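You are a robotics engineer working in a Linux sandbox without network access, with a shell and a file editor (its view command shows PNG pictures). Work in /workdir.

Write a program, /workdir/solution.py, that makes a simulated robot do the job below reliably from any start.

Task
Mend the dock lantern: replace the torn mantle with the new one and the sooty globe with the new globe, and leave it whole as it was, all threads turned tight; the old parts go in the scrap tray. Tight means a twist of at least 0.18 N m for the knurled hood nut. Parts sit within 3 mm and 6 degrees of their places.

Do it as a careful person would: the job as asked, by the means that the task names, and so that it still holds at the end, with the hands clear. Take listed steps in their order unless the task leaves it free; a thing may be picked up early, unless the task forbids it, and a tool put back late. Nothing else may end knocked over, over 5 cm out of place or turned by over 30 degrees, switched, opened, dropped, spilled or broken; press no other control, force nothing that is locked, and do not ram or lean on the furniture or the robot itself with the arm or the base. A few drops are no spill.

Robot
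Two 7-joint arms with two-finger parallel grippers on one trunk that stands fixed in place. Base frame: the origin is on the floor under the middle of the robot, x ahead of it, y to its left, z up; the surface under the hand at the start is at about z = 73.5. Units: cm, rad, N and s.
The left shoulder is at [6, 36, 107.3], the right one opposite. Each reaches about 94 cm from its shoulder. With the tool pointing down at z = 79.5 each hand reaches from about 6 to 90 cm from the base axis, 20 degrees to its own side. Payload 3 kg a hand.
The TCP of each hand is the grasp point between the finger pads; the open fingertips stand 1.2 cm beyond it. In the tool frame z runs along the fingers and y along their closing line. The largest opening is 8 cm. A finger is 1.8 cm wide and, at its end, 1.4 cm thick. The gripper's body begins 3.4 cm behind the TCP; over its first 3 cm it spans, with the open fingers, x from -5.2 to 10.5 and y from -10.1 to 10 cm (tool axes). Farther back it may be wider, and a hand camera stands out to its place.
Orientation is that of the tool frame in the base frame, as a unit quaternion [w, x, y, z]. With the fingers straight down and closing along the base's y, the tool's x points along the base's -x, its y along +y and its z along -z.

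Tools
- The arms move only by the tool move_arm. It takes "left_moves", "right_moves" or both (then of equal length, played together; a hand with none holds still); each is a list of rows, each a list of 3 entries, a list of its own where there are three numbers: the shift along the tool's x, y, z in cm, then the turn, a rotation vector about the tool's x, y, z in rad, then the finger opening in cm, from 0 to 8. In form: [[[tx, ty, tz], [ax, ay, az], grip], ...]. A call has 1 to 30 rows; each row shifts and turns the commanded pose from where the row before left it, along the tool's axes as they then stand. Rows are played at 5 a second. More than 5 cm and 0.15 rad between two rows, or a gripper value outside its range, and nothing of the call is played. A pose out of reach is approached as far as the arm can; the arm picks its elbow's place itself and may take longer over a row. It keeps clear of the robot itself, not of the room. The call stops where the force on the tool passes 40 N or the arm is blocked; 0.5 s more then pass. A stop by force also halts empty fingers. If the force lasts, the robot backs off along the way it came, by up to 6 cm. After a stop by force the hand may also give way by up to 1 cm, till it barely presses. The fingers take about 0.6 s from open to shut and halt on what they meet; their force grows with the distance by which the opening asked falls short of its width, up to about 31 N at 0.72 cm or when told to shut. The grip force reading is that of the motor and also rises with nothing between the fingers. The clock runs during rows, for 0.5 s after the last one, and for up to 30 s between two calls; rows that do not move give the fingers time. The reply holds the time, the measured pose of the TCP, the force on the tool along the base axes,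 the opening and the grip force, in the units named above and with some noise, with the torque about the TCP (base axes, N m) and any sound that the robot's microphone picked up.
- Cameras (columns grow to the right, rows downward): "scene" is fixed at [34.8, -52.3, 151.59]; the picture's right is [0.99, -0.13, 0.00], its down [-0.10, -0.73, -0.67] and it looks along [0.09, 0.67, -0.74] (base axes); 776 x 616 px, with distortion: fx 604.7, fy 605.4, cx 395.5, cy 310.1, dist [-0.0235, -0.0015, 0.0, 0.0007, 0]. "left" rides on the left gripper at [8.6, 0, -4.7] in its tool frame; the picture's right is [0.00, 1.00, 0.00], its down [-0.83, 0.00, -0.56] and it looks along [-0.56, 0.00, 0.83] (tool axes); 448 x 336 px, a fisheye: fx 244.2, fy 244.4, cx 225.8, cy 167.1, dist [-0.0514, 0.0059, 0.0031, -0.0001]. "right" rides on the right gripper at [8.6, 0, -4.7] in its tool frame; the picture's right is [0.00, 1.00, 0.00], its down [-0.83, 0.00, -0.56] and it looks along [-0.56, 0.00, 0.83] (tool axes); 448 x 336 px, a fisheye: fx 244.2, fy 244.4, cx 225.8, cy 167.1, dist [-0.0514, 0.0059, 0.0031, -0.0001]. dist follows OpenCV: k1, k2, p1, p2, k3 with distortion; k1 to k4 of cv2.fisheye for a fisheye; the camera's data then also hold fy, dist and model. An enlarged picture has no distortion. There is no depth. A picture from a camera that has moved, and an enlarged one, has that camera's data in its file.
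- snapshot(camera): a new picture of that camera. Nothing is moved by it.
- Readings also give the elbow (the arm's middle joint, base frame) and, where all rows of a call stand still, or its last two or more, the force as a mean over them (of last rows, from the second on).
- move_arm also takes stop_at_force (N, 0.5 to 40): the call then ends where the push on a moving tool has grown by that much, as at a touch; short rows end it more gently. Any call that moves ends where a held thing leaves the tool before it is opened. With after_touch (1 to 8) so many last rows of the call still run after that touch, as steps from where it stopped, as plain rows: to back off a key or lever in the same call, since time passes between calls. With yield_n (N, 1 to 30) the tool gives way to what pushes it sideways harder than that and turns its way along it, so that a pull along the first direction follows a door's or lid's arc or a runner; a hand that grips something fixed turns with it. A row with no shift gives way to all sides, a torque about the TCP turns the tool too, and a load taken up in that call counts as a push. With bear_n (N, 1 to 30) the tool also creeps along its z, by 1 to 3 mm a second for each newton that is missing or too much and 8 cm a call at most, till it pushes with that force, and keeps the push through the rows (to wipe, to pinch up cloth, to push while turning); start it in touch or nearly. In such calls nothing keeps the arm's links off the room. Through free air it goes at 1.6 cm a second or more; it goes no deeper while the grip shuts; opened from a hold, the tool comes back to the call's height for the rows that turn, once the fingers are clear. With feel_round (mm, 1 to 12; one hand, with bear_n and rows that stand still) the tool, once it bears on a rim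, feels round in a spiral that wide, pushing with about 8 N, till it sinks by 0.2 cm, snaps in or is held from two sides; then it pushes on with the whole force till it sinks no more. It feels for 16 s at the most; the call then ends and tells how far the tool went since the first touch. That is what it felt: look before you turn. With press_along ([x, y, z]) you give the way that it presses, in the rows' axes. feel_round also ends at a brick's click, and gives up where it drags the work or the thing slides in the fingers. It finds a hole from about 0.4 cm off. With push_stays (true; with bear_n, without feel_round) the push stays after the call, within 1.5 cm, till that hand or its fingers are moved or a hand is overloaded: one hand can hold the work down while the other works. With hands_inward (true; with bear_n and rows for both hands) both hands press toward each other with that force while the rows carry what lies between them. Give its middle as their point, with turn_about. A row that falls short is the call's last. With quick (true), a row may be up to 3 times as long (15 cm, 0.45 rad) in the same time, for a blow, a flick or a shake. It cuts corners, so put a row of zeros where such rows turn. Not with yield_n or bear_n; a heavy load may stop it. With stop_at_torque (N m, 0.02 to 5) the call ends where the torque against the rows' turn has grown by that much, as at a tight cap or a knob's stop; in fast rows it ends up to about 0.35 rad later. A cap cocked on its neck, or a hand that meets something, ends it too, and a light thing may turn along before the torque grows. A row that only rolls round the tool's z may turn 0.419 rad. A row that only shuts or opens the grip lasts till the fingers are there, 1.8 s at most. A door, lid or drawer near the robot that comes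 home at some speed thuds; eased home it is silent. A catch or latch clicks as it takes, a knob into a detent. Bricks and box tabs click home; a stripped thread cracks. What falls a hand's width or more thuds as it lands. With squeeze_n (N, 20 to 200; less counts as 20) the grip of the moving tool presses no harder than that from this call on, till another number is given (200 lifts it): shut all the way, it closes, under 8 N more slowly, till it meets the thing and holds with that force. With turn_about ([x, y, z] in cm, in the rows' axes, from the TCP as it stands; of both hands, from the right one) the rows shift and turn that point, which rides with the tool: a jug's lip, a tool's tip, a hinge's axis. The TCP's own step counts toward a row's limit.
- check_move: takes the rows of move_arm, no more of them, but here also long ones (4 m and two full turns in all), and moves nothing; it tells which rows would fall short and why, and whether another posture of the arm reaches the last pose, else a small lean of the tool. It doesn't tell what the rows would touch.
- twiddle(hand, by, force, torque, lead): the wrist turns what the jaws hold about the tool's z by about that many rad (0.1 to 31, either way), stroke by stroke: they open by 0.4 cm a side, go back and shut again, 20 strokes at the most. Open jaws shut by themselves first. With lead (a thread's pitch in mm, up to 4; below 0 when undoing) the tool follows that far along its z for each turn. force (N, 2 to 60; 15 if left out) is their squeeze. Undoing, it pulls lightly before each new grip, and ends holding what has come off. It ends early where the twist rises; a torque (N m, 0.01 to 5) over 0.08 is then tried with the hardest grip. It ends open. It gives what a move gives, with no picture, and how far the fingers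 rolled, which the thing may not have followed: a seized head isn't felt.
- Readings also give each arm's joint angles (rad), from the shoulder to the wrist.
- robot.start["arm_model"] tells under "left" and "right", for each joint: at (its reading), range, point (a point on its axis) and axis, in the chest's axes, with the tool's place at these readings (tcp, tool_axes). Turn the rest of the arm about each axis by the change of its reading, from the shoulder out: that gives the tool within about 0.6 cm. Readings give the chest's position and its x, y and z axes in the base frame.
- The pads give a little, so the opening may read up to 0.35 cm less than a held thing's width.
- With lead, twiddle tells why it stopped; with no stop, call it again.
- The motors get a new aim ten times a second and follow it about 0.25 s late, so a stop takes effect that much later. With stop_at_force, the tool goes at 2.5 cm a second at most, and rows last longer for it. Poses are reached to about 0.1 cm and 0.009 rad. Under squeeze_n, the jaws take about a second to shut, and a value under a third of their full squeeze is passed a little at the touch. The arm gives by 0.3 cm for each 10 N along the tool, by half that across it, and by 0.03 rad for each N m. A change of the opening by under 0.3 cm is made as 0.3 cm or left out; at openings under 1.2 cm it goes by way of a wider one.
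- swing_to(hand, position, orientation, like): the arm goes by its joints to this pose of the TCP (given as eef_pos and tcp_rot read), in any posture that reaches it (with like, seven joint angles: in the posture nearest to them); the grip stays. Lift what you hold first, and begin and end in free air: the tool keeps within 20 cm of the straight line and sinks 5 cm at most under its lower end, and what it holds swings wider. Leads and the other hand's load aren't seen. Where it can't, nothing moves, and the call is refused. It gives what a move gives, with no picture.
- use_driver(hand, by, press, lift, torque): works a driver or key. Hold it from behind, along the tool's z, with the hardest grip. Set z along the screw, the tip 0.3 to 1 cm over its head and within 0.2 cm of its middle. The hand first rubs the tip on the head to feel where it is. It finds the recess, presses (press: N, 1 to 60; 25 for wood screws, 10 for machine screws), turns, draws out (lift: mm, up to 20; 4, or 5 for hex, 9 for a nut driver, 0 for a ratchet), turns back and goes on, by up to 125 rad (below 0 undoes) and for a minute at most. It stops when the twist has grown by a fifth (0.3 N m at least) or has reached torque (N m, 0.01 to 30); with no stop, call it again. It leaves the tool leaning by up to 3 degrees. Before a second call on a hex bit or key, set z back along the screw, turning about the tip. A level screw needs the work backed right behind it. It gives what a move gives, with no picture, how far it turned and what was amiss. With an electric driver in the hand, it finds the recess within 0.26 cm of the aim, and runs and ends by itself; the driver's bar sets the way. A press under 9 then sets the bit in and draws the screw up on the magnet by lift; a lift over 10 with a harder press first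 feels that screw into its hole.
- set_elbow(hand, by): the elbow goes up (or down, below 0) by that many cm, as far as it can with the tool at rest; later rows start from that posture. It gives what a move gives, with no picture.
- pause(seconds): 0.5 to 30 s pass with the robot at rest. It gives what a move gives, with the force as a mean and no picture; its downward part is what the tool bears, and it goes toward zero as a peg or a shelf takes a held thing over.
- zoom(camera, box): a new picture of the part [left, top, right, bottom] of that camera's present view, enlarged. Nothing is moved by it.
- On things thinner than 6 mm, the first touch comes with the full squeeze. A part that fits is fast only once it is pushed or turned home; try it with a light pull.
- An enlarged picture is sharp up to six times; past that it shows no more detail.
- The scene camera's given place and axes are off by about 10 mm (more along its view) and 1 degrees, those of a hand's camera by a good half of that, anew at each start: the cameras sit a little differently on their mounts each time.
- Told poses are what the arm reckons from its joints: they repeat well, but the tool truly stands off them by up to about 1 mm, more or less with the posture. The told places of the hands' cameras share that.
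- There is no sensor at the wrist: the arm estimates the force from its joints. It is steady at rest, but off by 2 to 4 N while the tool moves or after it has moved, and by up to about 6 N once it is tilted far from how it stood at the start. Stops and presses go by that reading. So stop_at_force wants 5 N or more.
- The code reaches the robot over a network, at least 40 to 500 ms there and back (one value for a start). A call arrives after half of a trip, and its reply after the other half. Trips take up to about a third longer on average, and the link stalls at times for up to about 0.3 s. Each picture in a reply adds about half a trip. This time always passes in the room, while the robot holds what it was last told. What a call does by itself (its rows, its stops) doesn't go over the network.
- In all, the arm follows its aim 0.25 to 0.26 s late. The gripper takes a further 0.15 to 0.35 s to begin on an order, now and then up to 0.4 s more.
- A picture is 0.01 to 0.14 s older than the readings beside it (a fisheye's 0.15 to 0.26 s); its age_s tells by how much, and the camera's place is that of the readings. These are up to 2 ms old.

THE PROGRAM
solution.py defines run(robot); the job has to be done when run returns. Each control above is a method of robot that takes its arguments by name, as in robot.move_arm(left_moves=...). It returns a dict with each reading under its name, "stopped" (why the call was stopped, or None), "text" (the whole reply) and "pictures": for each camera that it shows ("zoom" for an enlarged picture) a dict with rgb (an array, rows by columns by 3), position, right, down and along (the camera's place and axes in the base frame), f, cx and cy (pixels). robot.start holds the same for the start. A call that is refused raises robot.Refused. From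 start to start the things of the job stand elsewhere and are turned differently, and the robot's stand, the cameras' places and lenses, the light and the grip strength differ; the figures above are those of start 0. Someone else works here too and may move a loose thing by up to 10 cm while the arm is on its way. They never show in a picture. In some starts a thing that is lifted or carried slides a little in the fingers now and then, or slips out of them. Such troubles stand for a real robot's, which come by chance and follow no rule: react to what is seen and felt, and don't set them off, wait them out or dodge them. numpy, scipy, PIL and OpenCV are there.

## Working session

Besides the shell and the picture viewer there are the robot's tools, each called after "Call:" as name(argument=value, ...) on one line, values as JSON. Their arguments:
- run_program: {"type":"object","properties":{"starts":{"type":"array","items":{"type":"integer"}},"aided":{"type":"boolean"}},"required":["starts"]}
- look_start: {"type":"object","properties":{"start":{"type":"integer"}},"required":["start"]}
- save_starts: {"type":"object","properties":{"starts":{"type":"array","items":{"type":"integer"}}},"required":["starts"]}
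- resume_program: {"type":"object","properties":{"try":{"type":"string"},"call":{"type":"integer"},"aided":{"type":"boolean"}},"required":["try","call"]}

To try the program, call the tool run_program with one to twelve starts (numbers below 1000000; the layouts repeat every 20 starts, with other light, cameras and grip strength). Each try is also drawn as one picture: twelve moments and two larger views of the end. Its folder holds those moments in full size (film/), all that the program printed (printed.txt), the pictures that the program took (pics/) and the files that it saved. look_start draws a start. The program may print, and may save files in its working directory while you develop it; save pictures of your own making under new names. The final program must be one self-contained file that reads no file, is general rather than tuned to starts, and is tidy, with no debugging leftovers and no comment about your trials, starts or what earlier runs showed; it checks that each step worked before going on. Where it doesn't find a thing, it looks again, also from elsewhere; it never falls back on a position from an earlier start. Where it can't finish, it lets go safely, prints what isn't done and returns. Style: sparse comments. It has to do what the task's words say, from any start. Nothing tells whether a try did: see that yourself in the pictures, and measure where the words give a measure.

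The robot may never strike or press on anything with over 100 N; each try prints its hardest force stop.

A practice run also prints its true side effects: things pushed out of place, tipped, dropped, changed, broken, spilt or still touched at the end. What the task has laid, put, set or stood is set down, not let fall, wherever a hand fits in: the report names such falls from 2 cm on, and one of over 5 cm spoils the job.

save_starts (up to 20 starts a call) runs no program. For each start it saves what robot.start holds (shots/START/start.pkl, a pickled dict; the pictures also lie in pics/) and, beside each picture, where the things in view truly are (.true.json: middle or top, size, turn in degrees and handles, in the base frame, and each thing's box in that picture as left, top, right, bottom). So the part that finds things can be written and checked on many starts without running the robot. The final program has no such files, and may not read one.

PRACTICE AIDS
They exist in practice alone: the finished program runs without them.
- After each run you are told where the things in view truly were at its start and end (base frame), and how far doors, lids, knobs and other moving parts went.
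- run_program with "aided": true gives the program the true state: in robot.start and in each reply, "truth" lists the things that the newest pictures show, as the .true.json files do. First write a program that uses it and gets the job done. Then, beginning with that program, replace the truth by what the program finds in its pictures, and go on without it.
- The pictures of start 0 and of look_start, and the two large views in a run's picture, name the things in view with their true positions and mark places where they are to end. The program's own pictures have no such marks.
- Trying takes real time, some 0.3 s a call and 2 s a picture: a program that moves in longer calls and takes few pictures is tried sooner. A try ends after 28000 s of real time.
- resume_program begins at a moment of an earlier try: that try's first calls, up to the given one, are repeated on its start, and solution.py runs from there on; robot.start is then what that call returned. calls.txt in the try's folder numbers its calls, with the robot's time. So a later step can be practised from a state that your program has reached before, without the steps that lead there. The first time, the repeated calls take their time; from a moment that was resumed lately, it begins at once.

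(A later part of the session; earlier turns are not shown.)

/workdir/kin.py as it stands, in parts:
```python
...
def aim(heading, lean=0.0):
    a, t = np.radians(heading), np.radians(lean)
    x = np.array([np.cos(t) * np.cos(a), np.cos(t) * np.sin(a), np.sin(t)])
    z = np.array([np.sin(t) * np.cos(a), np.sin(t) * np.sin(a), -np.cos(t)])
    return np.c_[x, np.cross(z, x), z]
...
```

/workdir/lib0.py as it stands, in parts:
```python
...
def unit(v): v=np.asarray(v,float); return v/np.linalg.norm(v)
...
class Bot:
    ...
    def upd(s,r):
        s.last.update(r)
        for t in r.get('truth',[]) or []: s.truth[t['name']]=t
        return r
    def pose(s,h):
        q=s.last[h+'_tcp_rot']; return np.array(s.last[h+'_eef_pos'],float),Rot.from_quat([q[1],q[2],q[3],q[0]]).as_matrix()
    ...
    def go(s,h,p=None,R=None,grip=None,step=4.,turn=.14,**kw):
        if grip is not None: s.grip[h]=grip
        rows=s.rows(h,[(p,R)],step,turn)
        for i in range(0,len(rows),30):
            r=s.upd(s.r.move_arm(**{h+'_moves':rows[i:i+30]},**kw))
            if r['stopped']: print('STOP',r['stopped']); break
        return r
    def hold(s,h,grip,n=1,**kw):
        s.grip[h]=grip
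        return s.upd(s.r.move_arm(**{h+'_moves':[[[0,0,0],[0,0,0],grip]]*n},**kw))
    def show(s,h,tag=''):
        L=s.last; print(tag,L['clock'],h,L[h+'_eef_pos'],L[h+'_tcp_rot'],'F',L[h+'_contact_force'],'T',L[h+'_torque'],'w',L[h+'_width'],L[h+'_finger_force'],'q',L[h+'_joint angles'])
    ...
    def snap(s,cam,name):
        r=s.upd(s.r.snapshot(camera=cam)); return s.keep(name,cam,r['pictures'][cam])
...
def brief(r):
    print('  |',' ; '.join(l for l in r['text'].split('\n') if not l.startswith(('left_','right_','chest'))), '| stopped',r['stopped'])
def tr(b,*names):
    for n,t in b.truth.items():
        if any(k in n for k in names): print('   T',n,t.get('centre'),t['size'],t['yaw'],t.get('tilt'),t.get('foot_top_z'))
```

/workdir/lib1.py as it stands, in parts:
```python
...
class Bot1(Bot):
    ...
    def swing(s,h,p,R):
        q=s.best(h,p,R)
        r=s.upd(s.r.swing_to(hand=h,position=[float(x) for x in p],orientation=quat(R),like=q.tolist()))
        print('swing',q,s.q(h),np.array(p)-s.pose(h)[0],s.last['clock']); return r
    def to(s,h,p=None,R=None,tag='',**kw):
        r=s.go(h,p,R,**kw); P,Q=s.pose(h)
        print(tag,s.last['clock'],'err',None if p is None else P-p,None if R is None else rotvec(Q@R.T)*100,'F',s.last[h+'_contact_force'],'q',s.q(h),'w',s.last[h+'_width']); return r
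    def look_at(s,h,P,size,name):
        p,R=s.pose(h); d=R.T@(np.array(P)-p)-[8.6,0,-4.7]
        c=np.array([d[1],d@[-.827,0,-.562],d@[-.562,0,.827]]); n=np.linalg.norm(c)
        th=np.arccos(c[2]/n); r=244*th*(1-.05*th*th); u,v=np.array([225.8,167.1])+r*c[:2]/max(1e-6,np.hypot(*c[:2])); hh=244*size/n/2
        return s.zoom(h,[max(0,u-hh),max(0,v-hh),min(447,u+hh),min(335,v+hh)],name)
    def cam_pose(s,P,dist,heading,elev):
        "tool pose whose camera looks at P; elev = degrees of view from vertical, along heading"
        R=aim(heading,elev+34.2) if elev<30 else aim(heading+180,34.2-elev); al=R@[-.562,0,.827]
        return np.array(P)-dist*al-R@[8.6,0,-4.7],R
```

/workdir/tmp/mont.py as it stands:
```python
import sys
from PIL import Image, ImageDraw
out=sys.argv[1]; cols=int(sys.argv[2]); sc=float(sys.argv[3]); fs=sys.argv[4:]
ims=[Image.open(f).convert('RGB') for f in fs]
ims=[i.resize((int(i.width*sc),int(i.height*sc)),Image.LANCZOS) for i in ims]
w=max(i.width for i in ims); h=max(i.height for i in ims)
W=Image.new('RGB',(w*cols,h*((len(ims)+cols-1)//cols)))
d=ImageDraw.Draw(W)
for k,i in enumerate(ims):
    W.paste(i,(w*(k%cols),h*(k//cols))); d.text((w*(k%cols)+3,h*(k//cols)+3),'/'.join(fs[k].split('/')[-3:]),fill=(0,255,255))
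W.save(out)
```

View /workdir/tmp/m.png

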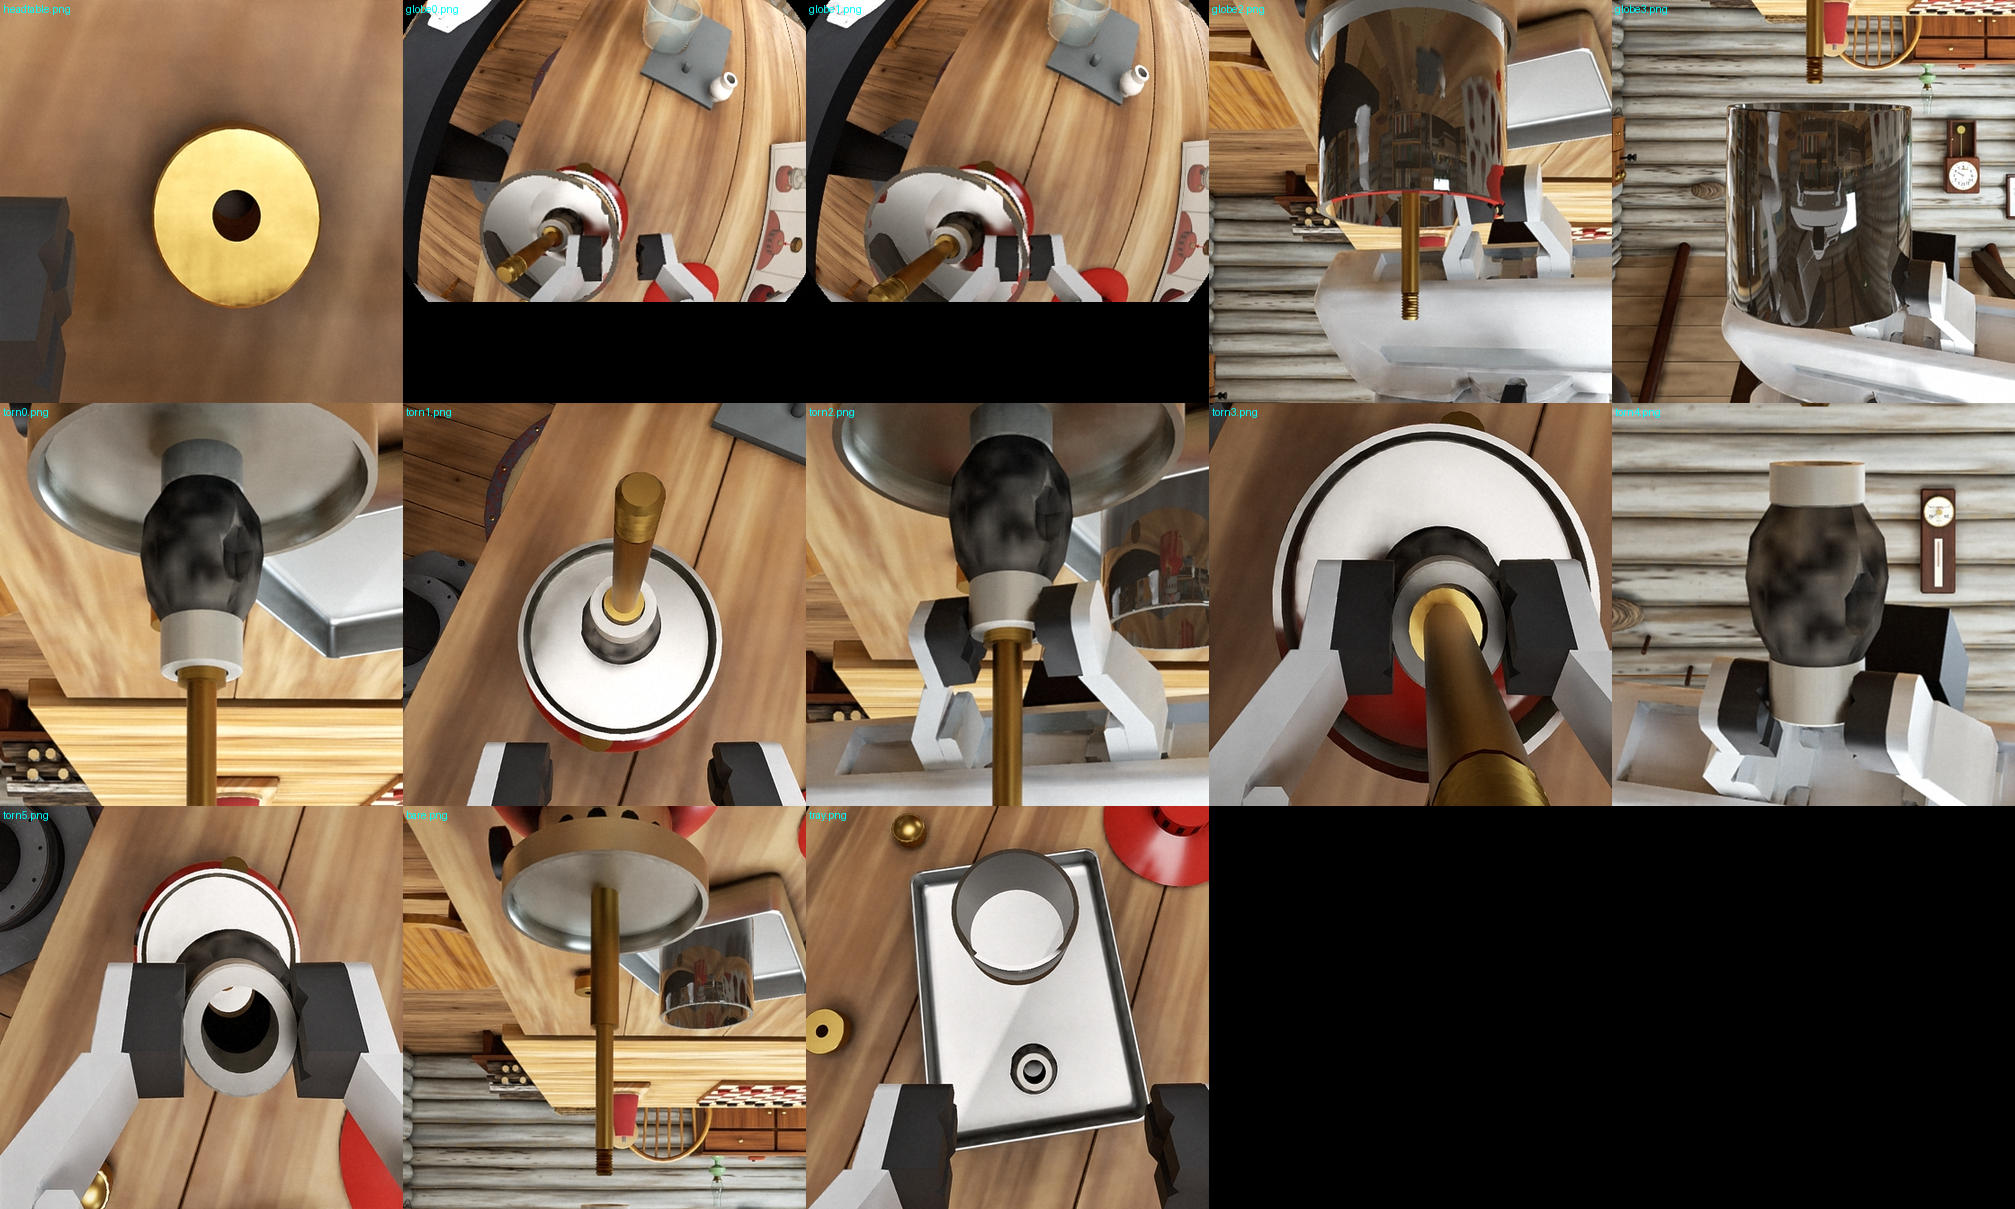

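```bash
cd /workdir; cat > solution.py <<'E'
import sys; sys.path.insert(0,'/workdir')
from lib1 import *
def run(robot):
    b=Bot1(robot); h='left'; o='right'
    c=np.array([49.6,4.15,0]); Z=np.array([0,0,1.])
    b.go(h,[50,30,108]); 
    p,R=b.cam_pose(c+93*Z,26,100,88); b.go(o,[55,-25,108]); b.swing(o,p+[0,-5,12],R); b.to(o,p,R)
    m=np.array([62.7,26.4,0]); R=aim(-160,52); f=unit(R[:,0]*[1,1,0]); M=m-.2*f
    b.swing(h,M+105*Z,R); b.to(h,M+86*Z,R,grip=4); b.hold(h,4,2); b.look_at(h,m+78*Z,8,'new0'); b.snap(h,'new1')
    b.to(h,M+80.3*Z,R,step=1.5); b.hold(h,0,squeeze_n=20); b.show(h); b.to(h,M+103*Z); 
    R=aim(-110,52); f=unit(R[:,0]*[1,1,0]); M=c-.2*f
    b.to(h,M+102.5*Z,R); b.hold(h,0,2); b.look_at(o,c+98*Z,10,'new2'); b.look_at(h,c+101*Z,6,'new3'); tr(b,'new mantle')
    b.to(h,M+88.5*Z,step=.5,stop_at_force=6,tag='mantle on'); b.look_at(o,c+89*Z,12,'new4'); tr(b,'new mantle','dock lan')
    if b.pose(h)[0][2]>89.6:
        z=[0,0,0]
        r=b.upd(robot.move_arm(left_moves=[[z,z,0]]*5,bear_n=5,feel_round=3,press_along=(b.pose(h)[1].T@-Z).tolist())); brief(r); b.show(h)
        b.to(h,np.r_[b.pose(h)[0][:2],88.5],step=.5,stop_at_force=6,tag='mantle on')
    b.hold(h,3.6); b.go(h,M-6*f+93*Z); b.look_at(h,c+88*Z,12,'new5'); b.go(h,M-6*f+105*Z); tr(b,'new mantle','dock lan')
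    g=np.array([52.6,34.3,0]); R=aim(-110,45); off=3.95*R[:,1]-.18*unit(R[:,0]*[1,1,0])
    b.go(h,g+105*Z,R); b.to(h,g+90*Z,grip=1.8); b.hold(h,1.8,2); b.look_at(h,g+81*Z,13,'ng0'); b.to(h,g+off+85*Z); b.hold(h,1.8,2); b.snap(h,'ng1')
    b.to(h,g+off+81.9*Z,step=1,stop_at_force=6); b.hold(h,0,squeeze_n=200); b.show(h); b.to(h,g+off+104.5*Z); b.to(h,c+off+104.5*Z); b.to(h,c+off+93*Z); b.hold(h,0,2); b.look_at(h,c+92*Z,13,'ng2'); b.look_at(o,c+88*Z,16,'ng3'); tr(b,'new globe')
    b.to(h,c+off+90*Z,step=.3,stop_at_force=6,tag='globe on'); b.hold(h,1.6); b.go(h,c+off+105*Z); b.go(h,[50,40,110]); b.look_at(o,c+88*Z,16,'ng4'); tr(b,'new globe','dock lan')
E
```

```text
(no output)
```

Call:
resume_program(try="010_start4", call=124, aided=true)

```text
start 4: the program ran to its end; ended at 276 s after 44 calls; force stops 0; side effects: none; picture: runs/011_start4/film.png
truly, at the start (base frame, cm): dock lantern middle [49.6, 4.2, 84.7], turned -83.0 degrees; new mantle middle [62.7, 26.4, 77.2], turned 35.0 degrees; new globe middle [52.6, 34.3, 78.4], turned 53.0 degrees; lantern hood middle [49.6, 4.2, 92.5], turned -83.0 degrees; knurled hood nut middle [49.6, 4.2, 95.7], turned -83.0 degrees; sooty globe middle [49.6, 4.2, 87.2], turned -83.0 degrees; dock scrap top [60.3, -22.0, 73.9], turned -63.0 degrees; lantern spares board middle [58.0, 34.7, 74.9], turned -98.0 degrees; scrap tray middle [60.3, -22.0, 75.0], turned -63.0 degrees; lantern leaflet middle [88.4, 3.9, 86.8], turned -82.0 degrees
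truly, at the end (base frame, cm): dock lantern middle [49.6, 4.2, 84.7], turned -83.0 degrees; new mantle middle [49.6, 4.1, 86.0], turned 92.0 degrees; new globe middle [49.5, 4.0, 87.2], turned 51.0 degrees; burner head middle [48.0, -30.2, 74.6], turned -92.0 degrees; lantern hood middle [68.0, -4.1, 75.6], turned -84.0 degrees; knurled hood nut middle [47.0, -13.0, 74.6], turned -33.0 degrees; torn mantle middle [63.2, -27.2, 76.7], turned -86.0 degrees; sooty globe middle [58.7, -18.2, 77.9], turned -84.0 degrees; dock scrap top [60.6, -22.3, 73.9], turned -62.0 degrees; scrap tray middle [60.6, -22.3, 75.0], turned -62.0 degrees; lantern spares board middle [58.0, 34.7, 74.9], turned -98.0 degrees; lantern leaflet middle [88.4, 3.9, 86.8], turned -82.0 degrees
3.3, 5.7] 88.0 1 [96.7, 102.5]
STOP stopped in row 17 (left hand): the force on the tool changed by as much as was asked; the commanded pose now lies on the row's line, as far along as the tool got
mantle on 232.7 err [ 0.07 -0.14  6.7 ] None F [0.8, 1.3, 1.7] q [0.26 0.2  0.15 2.24 1.12 1.03 0.84] w 2.0
   T dock lantern [49.6, 4.2, 84.7] [11.7, 11.6, 22.4] -83.0 0 [73.5, 95.9]
   T new mantle [49.7, 3.9, 92.0] [3.3, 3.3, 5.7] 92.0 0 [89.2, 94.9]
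  | clock: 242.9 ; left joints allow a turn about the tool's z of: [4.363, -1.222] ; the left tool went since the first touch: [-0.02, 0.18, -5.99] | stopped None
 242.9 left [49.75, 4.38, 89.22] [-0.362, -0.515, 0.735, -0.25] F [-2.2, -0.1, 9.8] T [0.27, -0.08, -0.12] w 2.0 17.2 q [0.255, 0.335, 0.155, 2.224, 1.159, 0.974, 0.737]
STOP stopped in row 2 (left hand): the force on the tool changed by as much as was asked; the commanded pose now lies on the row's line, as far along as the tool got
mantle on 244.0 err [-0.01  0.01  0.72] None F [-0.2, 0.4, 1.1] q [0.26 0.33 0.15 2.23 1.16 0.97 0.74] w 2.0
   T dock lantern [49.6, 4.2, 84.7] [11.7, 11.6, 22.4] -83.0 0 [73.5, 95.9]
   T new mantle [49.6, 4.1, 86.0] [3.3, 3.3, 5.7] 92.0 0 [83.2, 88.9]
 251.7 err [-0.09 -0.12 -0.09] None F [0.9, -0.3, 1.3] q [-0.07  0.28 -0.13  2.22  0.73  1.24  0.56] w 1.8
 254.2 err [-0.05  0.01 -0.03] None F [0.8, 1.6, 2.5] q [-0.09  0.32 -0.14  2.32  0.75  1.15  0.43] w 1.8
 257.5 err [ 0.05 -0.03 -0.06] None F [0.1, -0.3, 1.2] q [-0.09  0.4  -0.13  2.29  0.78  1.11  0.39] w 1.8
 258.8 left [49.0, 35.77, 81.86] [-0.314, -0.527, 0.759, -0.219] F [0.1, -1.1, 1.6] T [0.3, -0.21, 0.01] w 0.47 30.6 q [-0.093, 0.4, -0.126, 2.297, 0.784, 1.108, 0.393]
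 260.6 err [-0.06  0.06  0.07] None F [0.6, 1.5, -0.7] q [-0.1  -0.06 -0.17  2.25  0.61  1.49  0.73] w 0.45
 263.6 err [0.15 0.06 0.08] None F [-1.1, -0.1, -1.1] q [ 0.22 -0.1   0.2   2.34  0.95  1.09  1.08] w 0.45
 265.0 err [ 0.01 -0.01 -0.08] None F [-0.5, 0.7, 0.7] q [0.24 0.13 0.22 2.38 1.07 0.9  0.86] w 0.45
   T new globe [49.4, 4.0, 89.4] [8.2, 8.2, 8.0] 51.0 0 [85.4, 93.4]
STOP stopped in row 10 (left hand): the force on the tool changed by as much as was asked; the commanded pose now lies on the row's line, as far along as the tool got
globe on 270.3 err [ 0.06 -0.03  0.72] None F [1.6, 0.6, 1.6] q [0.24 0.18 0.22 2.38 1.1  0.86 0.81] w 0.45
   T dock lantern [49.6, 4.2, 84.7] [11.7, 11.6, 22.4] -83.0 0 [73.5, 95.9]
   T new globe [49.5, 4.0, 87.2] [8.2, 8.2, 8.0] 51.0 0 [83.2, 91.2]
```

```bash
cd /workdir/runs/011_start4; tail -1 calls.txt; rm ../../tmp/m.png; python3 ../../tmp/mont.py ../../tmp/m.png 4 0.9 new?.png ng?.png
```

```text
168 275.6 s zoom
```

View /workdir/tmp/m.png

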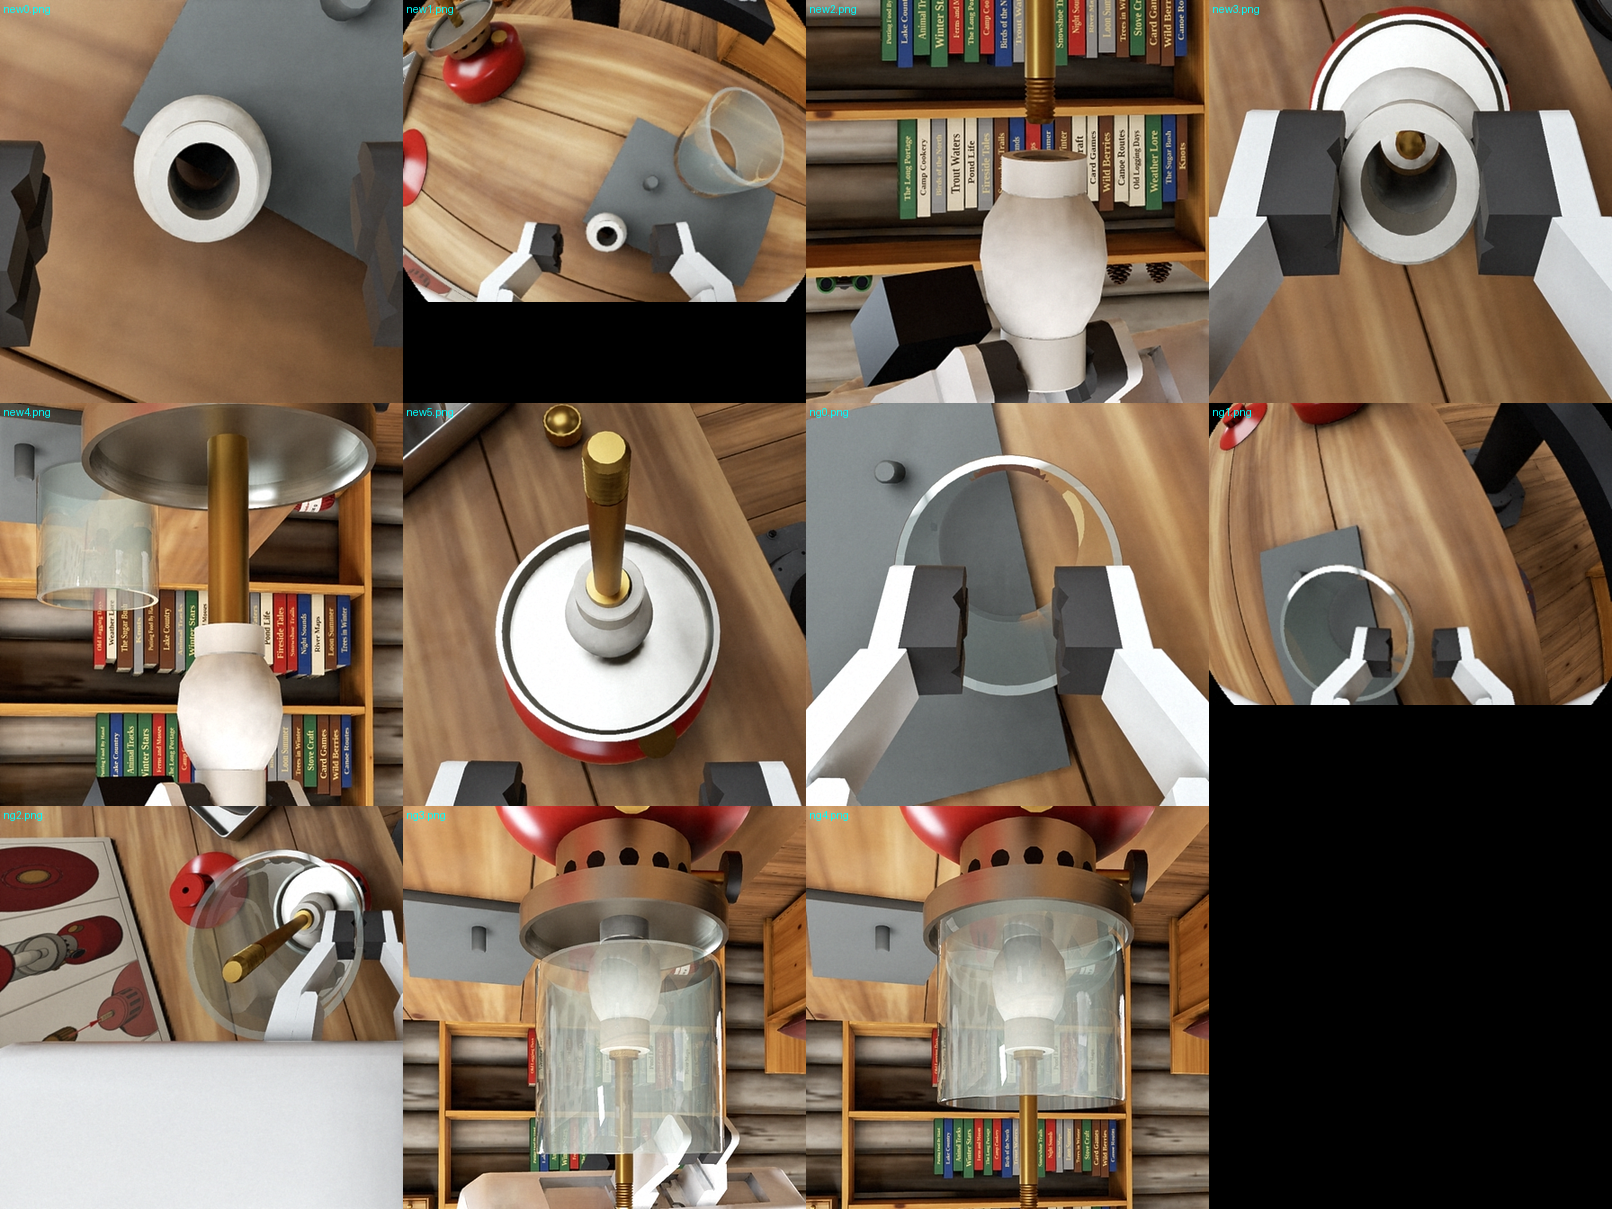

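```bash
cd /workdir; cat > solution.py <<'E'
import sys; sys.path.insert(0,'/workdir')
from lib1 import *
def run(robot):
    b=Bot1(robot); h='right'; o='left'; z=[0,0,0]
    c=np.array([49.6,4.15,0]); Z=np.array([0,0,1.])
    def feel(zend):
        r=b.upd(robot.move_arm(right_moves=[[z,z,0]]*5,bear_n=5,feel_round=3,press_along=(b.pose(h)[1].T@-Z).tolist())); brief(r); b.show(h)
    p,R=b.cam_pose(c+95*Z,24,-90,88); b.swing(o,p+[0,5,12],R); b.to(o,p,R)
    N=np.array([48,-30.2,0]); R=aim(110,48)
    b.go(h,b.pose(h)[0]+10*Z); b.swing(h,N+100*Z,R); b.to(h,N+80*Z,R,grip=4.6); b.to(h,N+75.8*Z,step=1); b.hold(h,0); b.show(h)
    b.go(h,N+99*Z); b.to(h,c+99*Z,R); b.hold(h,0,2); b.look_at(o,c+97*Z,6,'h0'); tr(b,'head')
    b.to(h,c+90.5*Z,step=.4,stop_at_force=6,tag='head on'); tr(b,'head')
    if b.pose(h)[0][2]>92: feel(0)
    b.hold(h,3.9); b.go(h,c+99*Z,step=2); tr(b,'head'); b.look_at(o,c+91*Z,10,'h1')
    H=np.array([68,-4.1,0]); R=aim(200)
    b.go(h,c+103*Z); b.go(h,H+103*Z,R); b.to(h,H+82*Z,grip=6.4); b.hold(h,6.4,2); b.look_at(h,H+76*Z,14,'h2'); b.to(h,H+77*Z,step=1.5); b.hold(h,0); b.go(h,H+103*Z); b.to(h,c+103*Z); b.to(h,c+99*Z); b.hold(h,0,2); tr(b,'hood')
    b.to(h,c+93*Z,step=.4,stop_at_force=6,tag='hood on'); tr(b,'hood')
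    if b.pose(h)[0][2]>94.3: feel(0)
    b.hold(h,6.4); b.go(h,c+102*Z)
    N=np.array([47,-13,0]); R=aim(290)
    b.go(h,N+102*Z,R); b.to(h,N+80*Z,grip=4.4); b.to(h,N+75*Z,step=1.5); b.hold(h,0); b.go(h,N+100*Z); b.to(h,c+99*Z,aim(380)); b.hold(h,0,2); b.look_at(o,c+97*Z,6,'n0'); tr(b,'nut')
    b.to(h,c+95.5*Z,step=.3,stop_at_force=6,tag='nut on'); tr(b,'nut'); b.look_at(o,c+96*Z,6,'n1')
    for i in range(3):
        r=b.upd(robot.move_arm(right_moves=[[z,z,0]]+[[z,[0,0,.418],0]]*10+[[z,z,0]],bear_n=4,stop_at_torque=.15)); brief(r); b.show(h); b.look_at(o,c+96*Z,6,'n%d'%(i+2)); tr(b,'nut','dock lan')
        r=b.upd(robot.move_arm(right_moves=[[z,z,3.7]]+[[z,[0,0,-.418],3.7]]*10)); b.show(h)
E
```

```text
(no output)
```

Call:
resume_program(try="011_start4", call=168, aided=true)

```text
start 4: the program ran to its end; ended at 385 s after 49 calls; force stops 0; side effects: none; picture: runs/012_start4/film.png
truly, at the start (base frame, cm): dock lantern middle [49.6, 4.2, 84.7], turned -83.0 degrees; new mantle middle [62.7, 26.4, 77.2], turned 35.0 degrees; new globe middle [52.6, 34.3, 78.4], turned 53.0 degrees; lantern hood middle [49.6, 4.2, 92.5], turned -83.0 degrees; knurled hood nut middle [49.6, 4.2, 95.7], turned -83.0 degrees; sooty globe middle [49.6, 4.2, 87.2], turned -83.0 degrees; dock scrap top [60.3, -22.0, 73.9], turned -63.0 degrees; lantern spares board middle [58.0, 34.7, 74.9], turned -98.0 degrees; scrap tray middle [60.3, -22.0, 75.0], turned -63.0 degrees; lantern leaflet middle [88.4, 3.9, 86.8], turned -82.0 degrees
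truly, at the end (base frame, cm): dock lantern middle [49.6, 4.2, 84.7], turned -83.0 degrees; new mantle middle [49.6, 4.1, 86.0], turned 90.0 degrees; new globe middle [49.6, 4.1, 87.2], turned 51.0 degrees; burner head middle [49.7, 4.2, 90.3], turned -93.0 degrees; lantern hood middle [49.7, 4.2, 92.5], turned -84.0 degrees; knurled hood nut middle [49.6, 4.2, 96.2], turned 65.0 degrees; torn mantle middle [63.2, -27.2, 76.7], turned -86.0 degrees; sooty globe middle [58.7, -18.2, 77.9], turned -84.0 degrees; dock scrap top [60.6, -22.3, 73.9], turned -62.0 degrees; lantern spares board middle [58.0, 34.7, 74.9], turned -98.0 degrees; scrap tray middle [60.6, -22.3, 75.0], turned -62.0 degrees; lantern leaflet middle [88.4, 3.9, 86.8], turned -82.0 degrees
.09] [-0.2  -0.03  0.26] F [-1.0, -0.8, -0.2] q [ 0.37  0.24  0.39  2.   -0.12  0.93 -2.67] w 2.73
   T knurled hood nut [49.6, 4.1, 98.5] [2.8, 2.8, 2.2] 58.0 0 [97.3, 99.6]
STOP stopped in row 10 (right hand): the force on the tool changed by as much as was asked; the commanded pose now lies on the row's line, as far along as the tool got
nut on 357.8 err [0.04 0.05 1.42] None F [0.1, -1.4, 1.3] q [ 0.37  0.27  0.39  2.02 -0.13  0.88 -2.65] w 2.73
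   T knurled hood nut [49.6, 4.2, 96.5] [2.8, 2.8, 2.2] 59.0 0 [95.4, 97.6]
  | clock: 362.1 ; right joints allow a turn about the tool's z of: [0.698, -5.236] | stopped None
 362.1 right [49.53, 4.22, 96.82] [0.0, 0.339, 0.941, -0.001] F [-3.0, 0.6, 3.9] T [0.07, -0.02, -0.11] w 2.7 17.8 q [0.766, 0.25, -0.023, 2.019, 0.007, 0.874, 1.435]
   T dock lantern [49.6, 4.2, 84.7] [11.7, 11.6, 22.4] -83.0 0 [73.5, 95.9]
   T knurled hood nut [49.6, 4.2, 96.4] [2.8, 2.8, 2.2] 180.0 0 [95.3, 97.5]
 366.1 right [49.5, 4.14, 96.72] [0.0, 0.984, 0.178, -0.001] F [0.5, -0.9, -0.1] T [0.08, -0.15, 0.04] w 3.7 0.0 q [0.284, 0.279, 0.483, 2.021, -0.166, 0.88, -2.642]
  | clock: 372.6 ; right joints allow a turn about the tool's z of: [0.698, -5.236] ; stopped in row 12 (right hand): the torque grew by the amount asked; the commanded pose is now the measured one | stopped stopped in row 12 (right hand): the torque grew by the amount asked; the commanded pose is now the measured one
 372.6 right [49.55, 4.18, 96.65] [0.001, 0.338, 0.941, 0.0] F [0.0, 1.6, 1.5] T [0.12, -0.23, 0.23] w 2.67 17.1 q [0.71, 0.251, 0.037, 2.023, -0.014, 0.867, 1.445]
   T dock lantern [49.6, 4.2, 84.7] [11.7, 11.6, 22.4] -83.0 0 [73.5, 95.9]
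   T knurled hood nut [49.6, 4.2, 96.3] [2.8, 2.8, 2.2] -56.0 0 [95.2, 97.4]
 376.3 right [49.54, 4.2, 96.64] [0.0, 0.984, 0.179, 0.002] F [-1.3, 0.9, 0.9] T [-0.13, -0.06, 0.01] w 3.67 0.0 q [0.229, 0.29, 0.543, 2.021, -0.195, 0.876, -2.623]
  | clock: 381.0 ; right joints allow a turn about the tool's z of: [0.698, -5.585] | stopped None
 381.0 right [49.6, 4.18, 96.51] [0.0, 0.34, 0.94, -0.001] F [0.7, 0.2, 2.2] T [0.12, -0.06, 0.0] w 2.67 18.6 q [0.674, 0.255, 0.073, 2.021, -0.023, 0.869, 1.454]
   T dock lantern [49.6, 4.2, 84.7] [11.7, 11.6, 22.4] -83.0 0 [73.5, 95.9]
   T knurled hood nut [49.6, 4.2, 96.2] [2.8, 2.8, 2.2] 65.0 0 [95.1, 97.3]
 384.7 right [49.55, 4.26, 96.51] [0.0, 0.984, 0.176, 0.004] F [-0.3, 1.0, 1.6] T [0.02, -0.03, -0.08] w 3.67 0.1 q [0.188, 0.298, 0.586, 2.023, -0.22, 0.874, -2.601]
```

```bash
cd /workdir/runs/012_start4; head -24 printed.txt | cut -c1-220; tail -1 calls.txt; rm ../../tmp/m.png; python3 ../../tmp/mont.py ../../tmp/m.png 4 0.7 h?.png n?.png
```

```text
swing [-0.03 -0.3  -0.03  2.4   0.97  1.31 -2.05] [-0.01 -0.3  -0.06  2.41  0.97  1.3  -2.04] [ 0.02 -0.01  0.02] 280.1
 281.5 err [-0.02 -0.01 -0.04] [-0.22 -0.13 -0.57] F [0.8, 1.6, 0.2] q [ 0.08 -0.1   0.01  2.5   1.17  1.07 -2.27] w 1.55
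swing [-0.13 -0.03 -0.03  2.36  0.72  1.37  0.71] [-0.15 -0.03 -0.01  2.36  0.73  1.38  0.7 ] [-0.01  0.03  0.  ] 287.4
 289.3 err [0.02 0.01 0.03] [-0.13 -0.56  0.17] F [1.3, 1.1, -0.5] q [-0.13  0.43  0.02  2.33  0.87  1.04  0.39] w 4.55
 290.9 err [-0.03 -0.06 -0.04] None F [0.7, 1.3, -1.2] q [-0.14  0.55  0.03  2.29  0.9   0.98  0.33] w 4.55
 292.6 right [47.97, -30.26, 75.75] [-0.331, 0.524, 0.75, 0.233] F [0.4, 1.5, -1.0] T [0.0, 0.19, 0.17] w 2.92 18.2 q [-0.136, 0.546, 0.033, 2.293, 0.904, 0.981, 0.333]
 297.1 err [-0.02  0.03 -0.02] [ 0.04  0.29 -0.23] F [-1.3, 1.1, -4.1] q [0.24 0.22 0.34 2.13 1.03 0.91 1.08] w 2.92
   T burner head [49.6, 4.3, 97.8] [3.2, 3.2, 2.2] -93.0 0 [96.7, 98.9]
STOP stopped in row 4 (right hand): the force on the tool changed by as much as was asked; the commanded pose now lies on the row's line, as far along as the tool got
head on 300.1 err [-0.02 -0.01  7.5 ] None F [-0.3, 2.2, -2.6] q [0.25 0.24 0.34 2.13 1.04 0.89 1.06] w 2.92
   T burner head [49.6, 4.2, 96.8] [3.2, 3.2, 2.2] -93.0 0 [95.7, 97.9]
  | clock: 314.4 ; right joints allow a turn about the tool's z of: [1.047, -5.934] ; the right tool went since the first touch: [0.0, -0.25, 0.03] ; stopped in row 5 (right hand): it sank and bears again, or is held fro
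 314.4 right [49.58, 3.91, 91.49] [-0.334, 0.522, 0.748, 0.237] F [0.3, 6.9, -1.3] T [-0.18, -0.09, 0.06] w 2.95 18.5 q [0.248, 0.365, 0.347, 2.131, 1.098, 0.806, 0.927]
   T burner head [49.7, 4.2, 90.3] [3.2, 3.2, 2.2] -92.0 0 [89.2, 91.3]
 323.4 err [0.03 0.05 0.03] None F [-0.7, 0.3, 0.5] q [ 0.32  0.79  0.18  1.58 -0.18  0.79  0.23] w 6.45
 326.3 err [ 0.   -0.06  0.04] None F [0.3, 0.9, 0.9] q [ 0.33  0.88  0.17  1.55 -0.19  0.72  0.24] w 6.45
 332.0 err [ 0.03  0.01 -0.04] None F [-0.2, 0.6, -0.4] q [ 0.43  0.18  0.33  1.96 -0.07  1.01  0.44] w 4.67
 332.9 err [-0.01 -0.05  0.07] None F [-1.0, 0.7, 0.6] q [ 0.44  0.23  0.32  2.   -0.09  0.92  0.46] w 4.67
   T lantern hood [49.7, 4.1, 97.5] [12.2, 12.2, 4.2] -84.0 0 [95.5, 99.6]
   T knurled hood nut [47.0, -13.0, 74.6] [2.8, 2.8, 2.2] -33.0 0 [73.5, 75.7]
STOP stopped in row 15 (right hand): the force on the tool changed by as much as was asked; the commanded pose now lies on the row's line, as far along as the tool got
hood on 337.5 err [0.02 0.05 0.95] None F [-0.6, 1.9, 0.8] q [ 0.45  0.3   0.31  2.04 -0.12  0.81  0.48] w 4.65
   T lantern hood [49.7, 4.2, 92.5] [12.2, 12.2, 4.2] -84.0 0 [90.4, 94.6]
   T knurled hood nut [47.0, -13.0, 74.6] [2.8, 2.8, 2.2] -33.0 0 [73.5, 75.7]
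217 384.7 s move_arm
```

View /workdir/tmp/m.png

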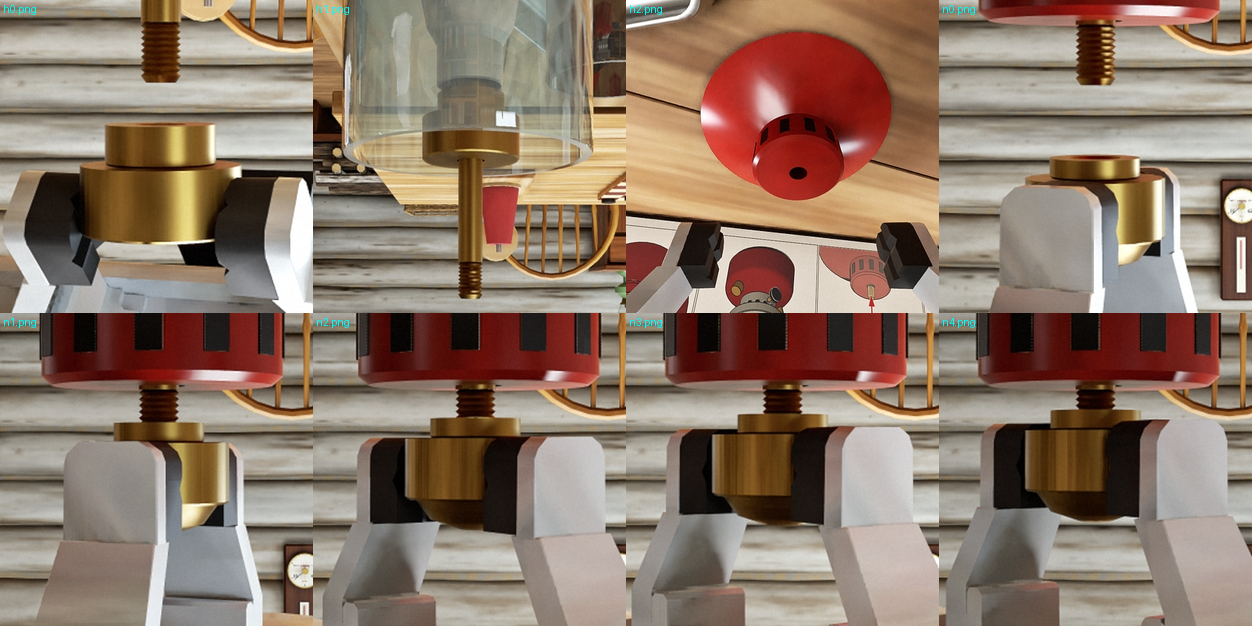

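```bash
cd /workdir; cat > solution.py <<'E'
import sys; sys.path.insert(0,'/workdir')
from lib1 import *
def run(robot):
    b=Bot1(robot); h='right'; o='left'; z=[0,0,0]
    c=np.array([49.6,4.15,0]); Z=np.array([0,0,1.])
    def T():
        r=b.upd(robot.pause(seconds=.5)); return r['right_torque']
    for i in range(5):
        r=b.upd(robot.move_arm(right_moves=[[z,z,0]]+[[[0,0,.0083],[0,0,.418],0]]*10+[[z,z,0]],squeeze_n=200)); b.show(h)
        r=b.upd(robot.move_arm(right_moves=[[z,z,3.7]]+[[z,[0,0,-.418],3.7]]*10))
    b.look_at(o,c+96*Z,6,'n0'); tr(b,'nut','dock lan')
    r=b.upd(robot.twiddle(hand=h,by=12,force=15,torque=.27,lead=1.25)); brief(r); b.show(h)
    b.look_at(o,c+96*Z,6,'n1'); tr(b,'nut','dock lan')
    print(b.truth['knurled hood nut'])
    print(T()); b.hold(h,0); print(T())
    for i in range(8):
        r=b.upd(robot.move_arm(right_moves=[[z,[0,0,.06],0]]+[[z,z,0]]*2)); brief(r); b.show(h)
    b.look_at(o,c+96*Z,6,'n2'); tr(b,'nut','dock lan')
E
```

```text
(no output)
```

Call:
resume_program(try="012_start4", call=217, aided=true)

```text
start 4: the program ran to its end; ended at 460 s after 25 calls; force stops 0; side effects: dock nut is still touched; picture: runs/013_start4/film.png
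truly, at the start (base frame, cm): dock lantern middle [49.6, 4.2, 84.7], turned -83.0 degrees; new mantle middle [62.7, 26.4, 77.2], turned 35.0 degrees; new globe middle [52.6, 34.3, 78.4], turned 53.0 degrees; lantern hood middle [49.6, 4.2, 92.5], turned -83.0 degrees; knurled hood nut middle [49.6, 4.2, 95.7], turned -83.0 degrees; sooty globe middle [49.6, 4.2, 87.2], turned -83.0 degrees; dock scrap top [60.3, -22.0, 73.9], turned -63.0 degrees; lantern spares board middle [58.0, 34.7, 74.9], turned -98.0 degrees; scrap tray middle [60.3, -22.0, 75.0], turned -63.0 degrees; lantern leaflet middle [88.4, 3.9, 86.8], turned -82.0 degrees
truly, at the end (base frame, cm): dock lantern middle [49.6, 4.2, 84.7], turned -83.0 degrees; new mantle middle [49.6, 4.1, 86.0], turned 90.0 degrees; new globe middle [49.5, 4.0, 87.2], turned 51.0 degrees; burner head middle [49.7, 4.1, 90.3], turned -93.0 degrees; lantern hood middle [49.7, 4.2, 92.5], turned -84.0 degrees; knurled hood nut middle [49.6, 4.1, 95.7], turned 35.0 degrees; torn mantle middle [63.2, -27.2, 76.7], turned -86.0 degrees; sooty globe middle [58.7, -18.2, 77.9], turned -84.0 degrees; dock scrap top [60.6, -22.3, 73.9], turned -62.0 degrees; lantern spares board middle [58.0, 34.7, 74.9], turned -98.0 degrees; scrap tray middle [60.6, -22.3, 75.0], turned -62.0 degrees; lantern leaflet middle [88.4, 3.9, 86.8], turned -82.0 degrees
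 [94.6, 96.8]
{'name': 'knurled hood nut', 'centre': [49.6, 4.1, 95.7], 'size': [2.8, 2.8, 2.2], 'yaw': 40.0, 'tilt': 0, 'foot_top_z': [94.6, 96.8]}
[0.07, -0.21, -0.12]
[0.07, -0.33, -0.14]
  | clock: 450.9 ; right joints allow a turn about the tool's z of: [3.142, -3.142] | stopped None
 450.9 right [49.56, 4.18, 95.88] [0.003, 0.817, -0.577, 0.004] F [-0.6, -1.0, 1.2] T [0.15, 0.03, 0.4] w 2.67 30.9 q [0.368, 0.286, 0.398, 2.023, -0.155, 0.866, -1.059]
  | clock: 452.2 ; right joints allow a turn about the tool's z of: [3.142, -3.142] | stopped None
 452.2 right [49.56, 4.18, 95.88] [0.004, 0.8, -0.6, 0.004] F [-0.4, 0.7, 0.3] T [-0.19, -0.13, 0.36] w 2.7 30.7 q [0.374, 0.284, 0.391, 2.021, -0.152, 0.867, -1.004]
  | clock: 453.4 ; right joints allow a turn about the tool's z of: [3.142, -3.142] | stopped None
 453.4 right [49.56, 4.2, 95.87] [0.004, 0.779, -0.627, 0.003] F [-1.4, 1.3, 0.6] T [-0.23, -0.17, 0.21] w 2.73 30.7 q [0.382, 0.284, 0.382, 2.021, -0.148, 0.867, -0.937]
  | clock: 454.7 ; right joints allow a turn about the tool's z of: [2.967, -3.316] | stopped None
 454.7 right [49.56, 4.22, 95.87] [0.003, 0.76, -0.65, 0.003] F [-0.7, 1.3, 0.5] T [-0.07, -0.15, 0.22] w 2.73 31.5 q [0.389, 0.284, 0.375, 2.019, -0.145, 0.867, -0.881]
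  | clock: 456.0 ; right joints allow a turn about the tool's z of: [2.967, -3.316] | stopped None
 456.0 right [49.56, 4.21, 95.87] [0.004, 0.741, -0.672, 0.003] F [-1.2, 0.5, -0.3] T [-0.13, -0.21, 0.28] w 2.73 31.0 q [0.394, 0.284, 0.368, 2.019, -0.141, 0.867, -0.826]
  | clock: 457.2 ; right joints allow a turn about the tool's z of: [2.967, -3.316] | stopped None
 457.2 right [49.56, 4.2, 95.87] [0.004, 0.72, -0.694, 0.003] F [-1.9, 0.0, 0.2] T [-0.23, -0.31, 0.01] w 2.73 30.3 q [0.401, 0.283, 0.361, 2.019, -0.138, 0.867, -0.768]
  | clock: 458.5 ; right joints allow a turn about the tool's z of: [2.793, -3.491] | stopped None
 458.5 right [49.56, 4.21, 95.87] [-0.004, -0.698, 0.716, -0.003] F [-0.3, 0.4, 1.6] T [-0.03, -0.15, 0.06] w 2.7 30.8 q [0.408, 0.283, 0.354, 2.019, -0.134, 0.869, -0.705]
  | clock: 459.8 ; right joints allow a turn about the tool's z of: [2.793, -3.491] | stopped None
 459.8 right [49.57, 4.22, 95.87] [-0.004, -0.676, 0.737, -0.002] F [-0.8, 0.3, 0.9] T [0.05, -0.25, 0.0] w 2.7 31.1 q [0.415, 0.283, 0.347, 2.019, -0.133, 0.869, -0.649]
   T dock lantern [49.6, 4.2, 84.7] [11.7, 11.6, 22.4] -83.0 0 [73.5, 95.9]
   T knurled hood nut [49.6, 4.1, 95.7] [2.8, 2.8, 2.2] 35.0 0 [94.6, 96.8]
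```

```bash
cd /workdir/runs/013_start4; head -16 printed.txt | cut -c1-320; tail -22 calls.txt | tr '\n' ';'
```

```text
 388.1 right [49.6, 4.16, 96.37] [0.0, 0.338, 0.941, -0.001] F [-0.6, 0.7, 2.5] T [-0.06, 0.08, -0.18] w 2.67 30.9 q [0.646, 0.257, 0.103, 2.021, -0.035, 0.867, 1.457]
 394.9 right [49.57, 4.2, 96.36] [0.0, 0.34, 0.94, -0.001] F [0.6, -0.6, 3.3] T [0.0, 0.19, -0.07] w 2.67 31.2 q [0.665, 0.257, 0.084, 2.023, -0.03, 0.866, 1.459]
 401.6 right [49.55, 4.21, 96.24] [-0.001, 0.339, 0.941, -0.002] F [-0.4, 0.3, 3.5] T [0.06, -0.01, -0.08] w 2.67 31.2 q [0.644, 0.26, 0.106, 2.023, -0.037, 0.864, 1.461]
 408.5 right [49.57, 4.18, 96.1] [-0.001, 0.336, 0.942, -0.002] F [-0.3, 0.4, 0.9] T [-0.06, -0.09, 0.0] w 2.67 31.3 q [0.661, 0.262, 0.087, 2.023, -0.03, 0.862, 1.452]
 415.0 right [49.62, 4.13, 96.0] [0.0, 0.341, 0.94, -0.002] F [2.5, 0.3, 0.7] T [-0.01, -0.06, 0.12] w 2.67 31.5 q [0.67, 0.262, 0.079, 2.025, -0.028, 0.859, 1.457]
   T dock lantern [49.6, 4.2, 84.7] [11.7, 11.6, 22.4] -83.0 0 [73.5, 95.9]
   T knurled hood nut [49.6, 4.2, 95.8] [2.8, 2.8, 2.2] -54.0 0 [94.7, 96.9]
  | clock: 445.2 ; fingers rolled: 4.608 ; strokes: 4 ; stopped: the twist at the wrist rose to the torque asked for | stopped the twist at the wrist rose to the torque asked for
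 445.2 right [49.56, 4.18, 95.88] [0.003, 0.831, -0.556, 0.003] F [-0.4, -0.6, 0.7] T [0.09, -0.22, -0.14] w 4.2 0.0 q [0.361, 0.286, 0.403, 2.023, -0.157, 0.866, -1.11]
   T dock lantern [49.6, 4.2, 84.7] [11.7, 11.6, 22.4] -83.0 0 [73.5, 95.9]
   T knurled hood nut [49.6, 4.1, 95.7] [2.8, 2.8, 2.2] 40.0 0 [94.6, 96.8]
{'name': 'knurled hood nut', 'centre': [49.6, 4.1, 95.7], 'size': [2.8, 2.8, 2.2], 'yaw': 40.0, 'tilt': 0, 'foot_top_z': [94.6, 96.8]}
[0.07, -0.21, -0.12]
[0.07, -0.33, -0.14]
  | clock: 450.9 ; right joints allow a turn about the tool's z of: [3.142, -3.142] | stopped None
 450.9 right [49.56, 4.18, 95.88] [0.003, 0.817, -0.577, 0.004] F [-0.6, -1.0, 1.2] T [0.15, 0.03, 0.4] w 2.67 30.9 q [0.368, 0.286, 0.398, 2.023, -0.155, 0.866, -1.059]
221 398.1 s move_arm;222 401.6 s move_arm;223 404.9 s move_arm;224 408.5 s move_arm;225 411.6 s move_arm;226 415.0 s move_arm;227 418.3 s move_arm;228 418.5 s zoom;229 445.2 s twiddle;230 445.4 s zoom;231 446.7 s pause;232 448.5 s move_arm;233 449.6 s pause;234 450.9 s move_arm;235 452.2 s move_arm;236 453.4 s move_arm;237 454.7 s move_arm;238 456.0 s move_arm;239 457.2 s move_arm;240 458.5 s move_arm;241 459.8 s move_arm;242 459.9 s zoom;
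```

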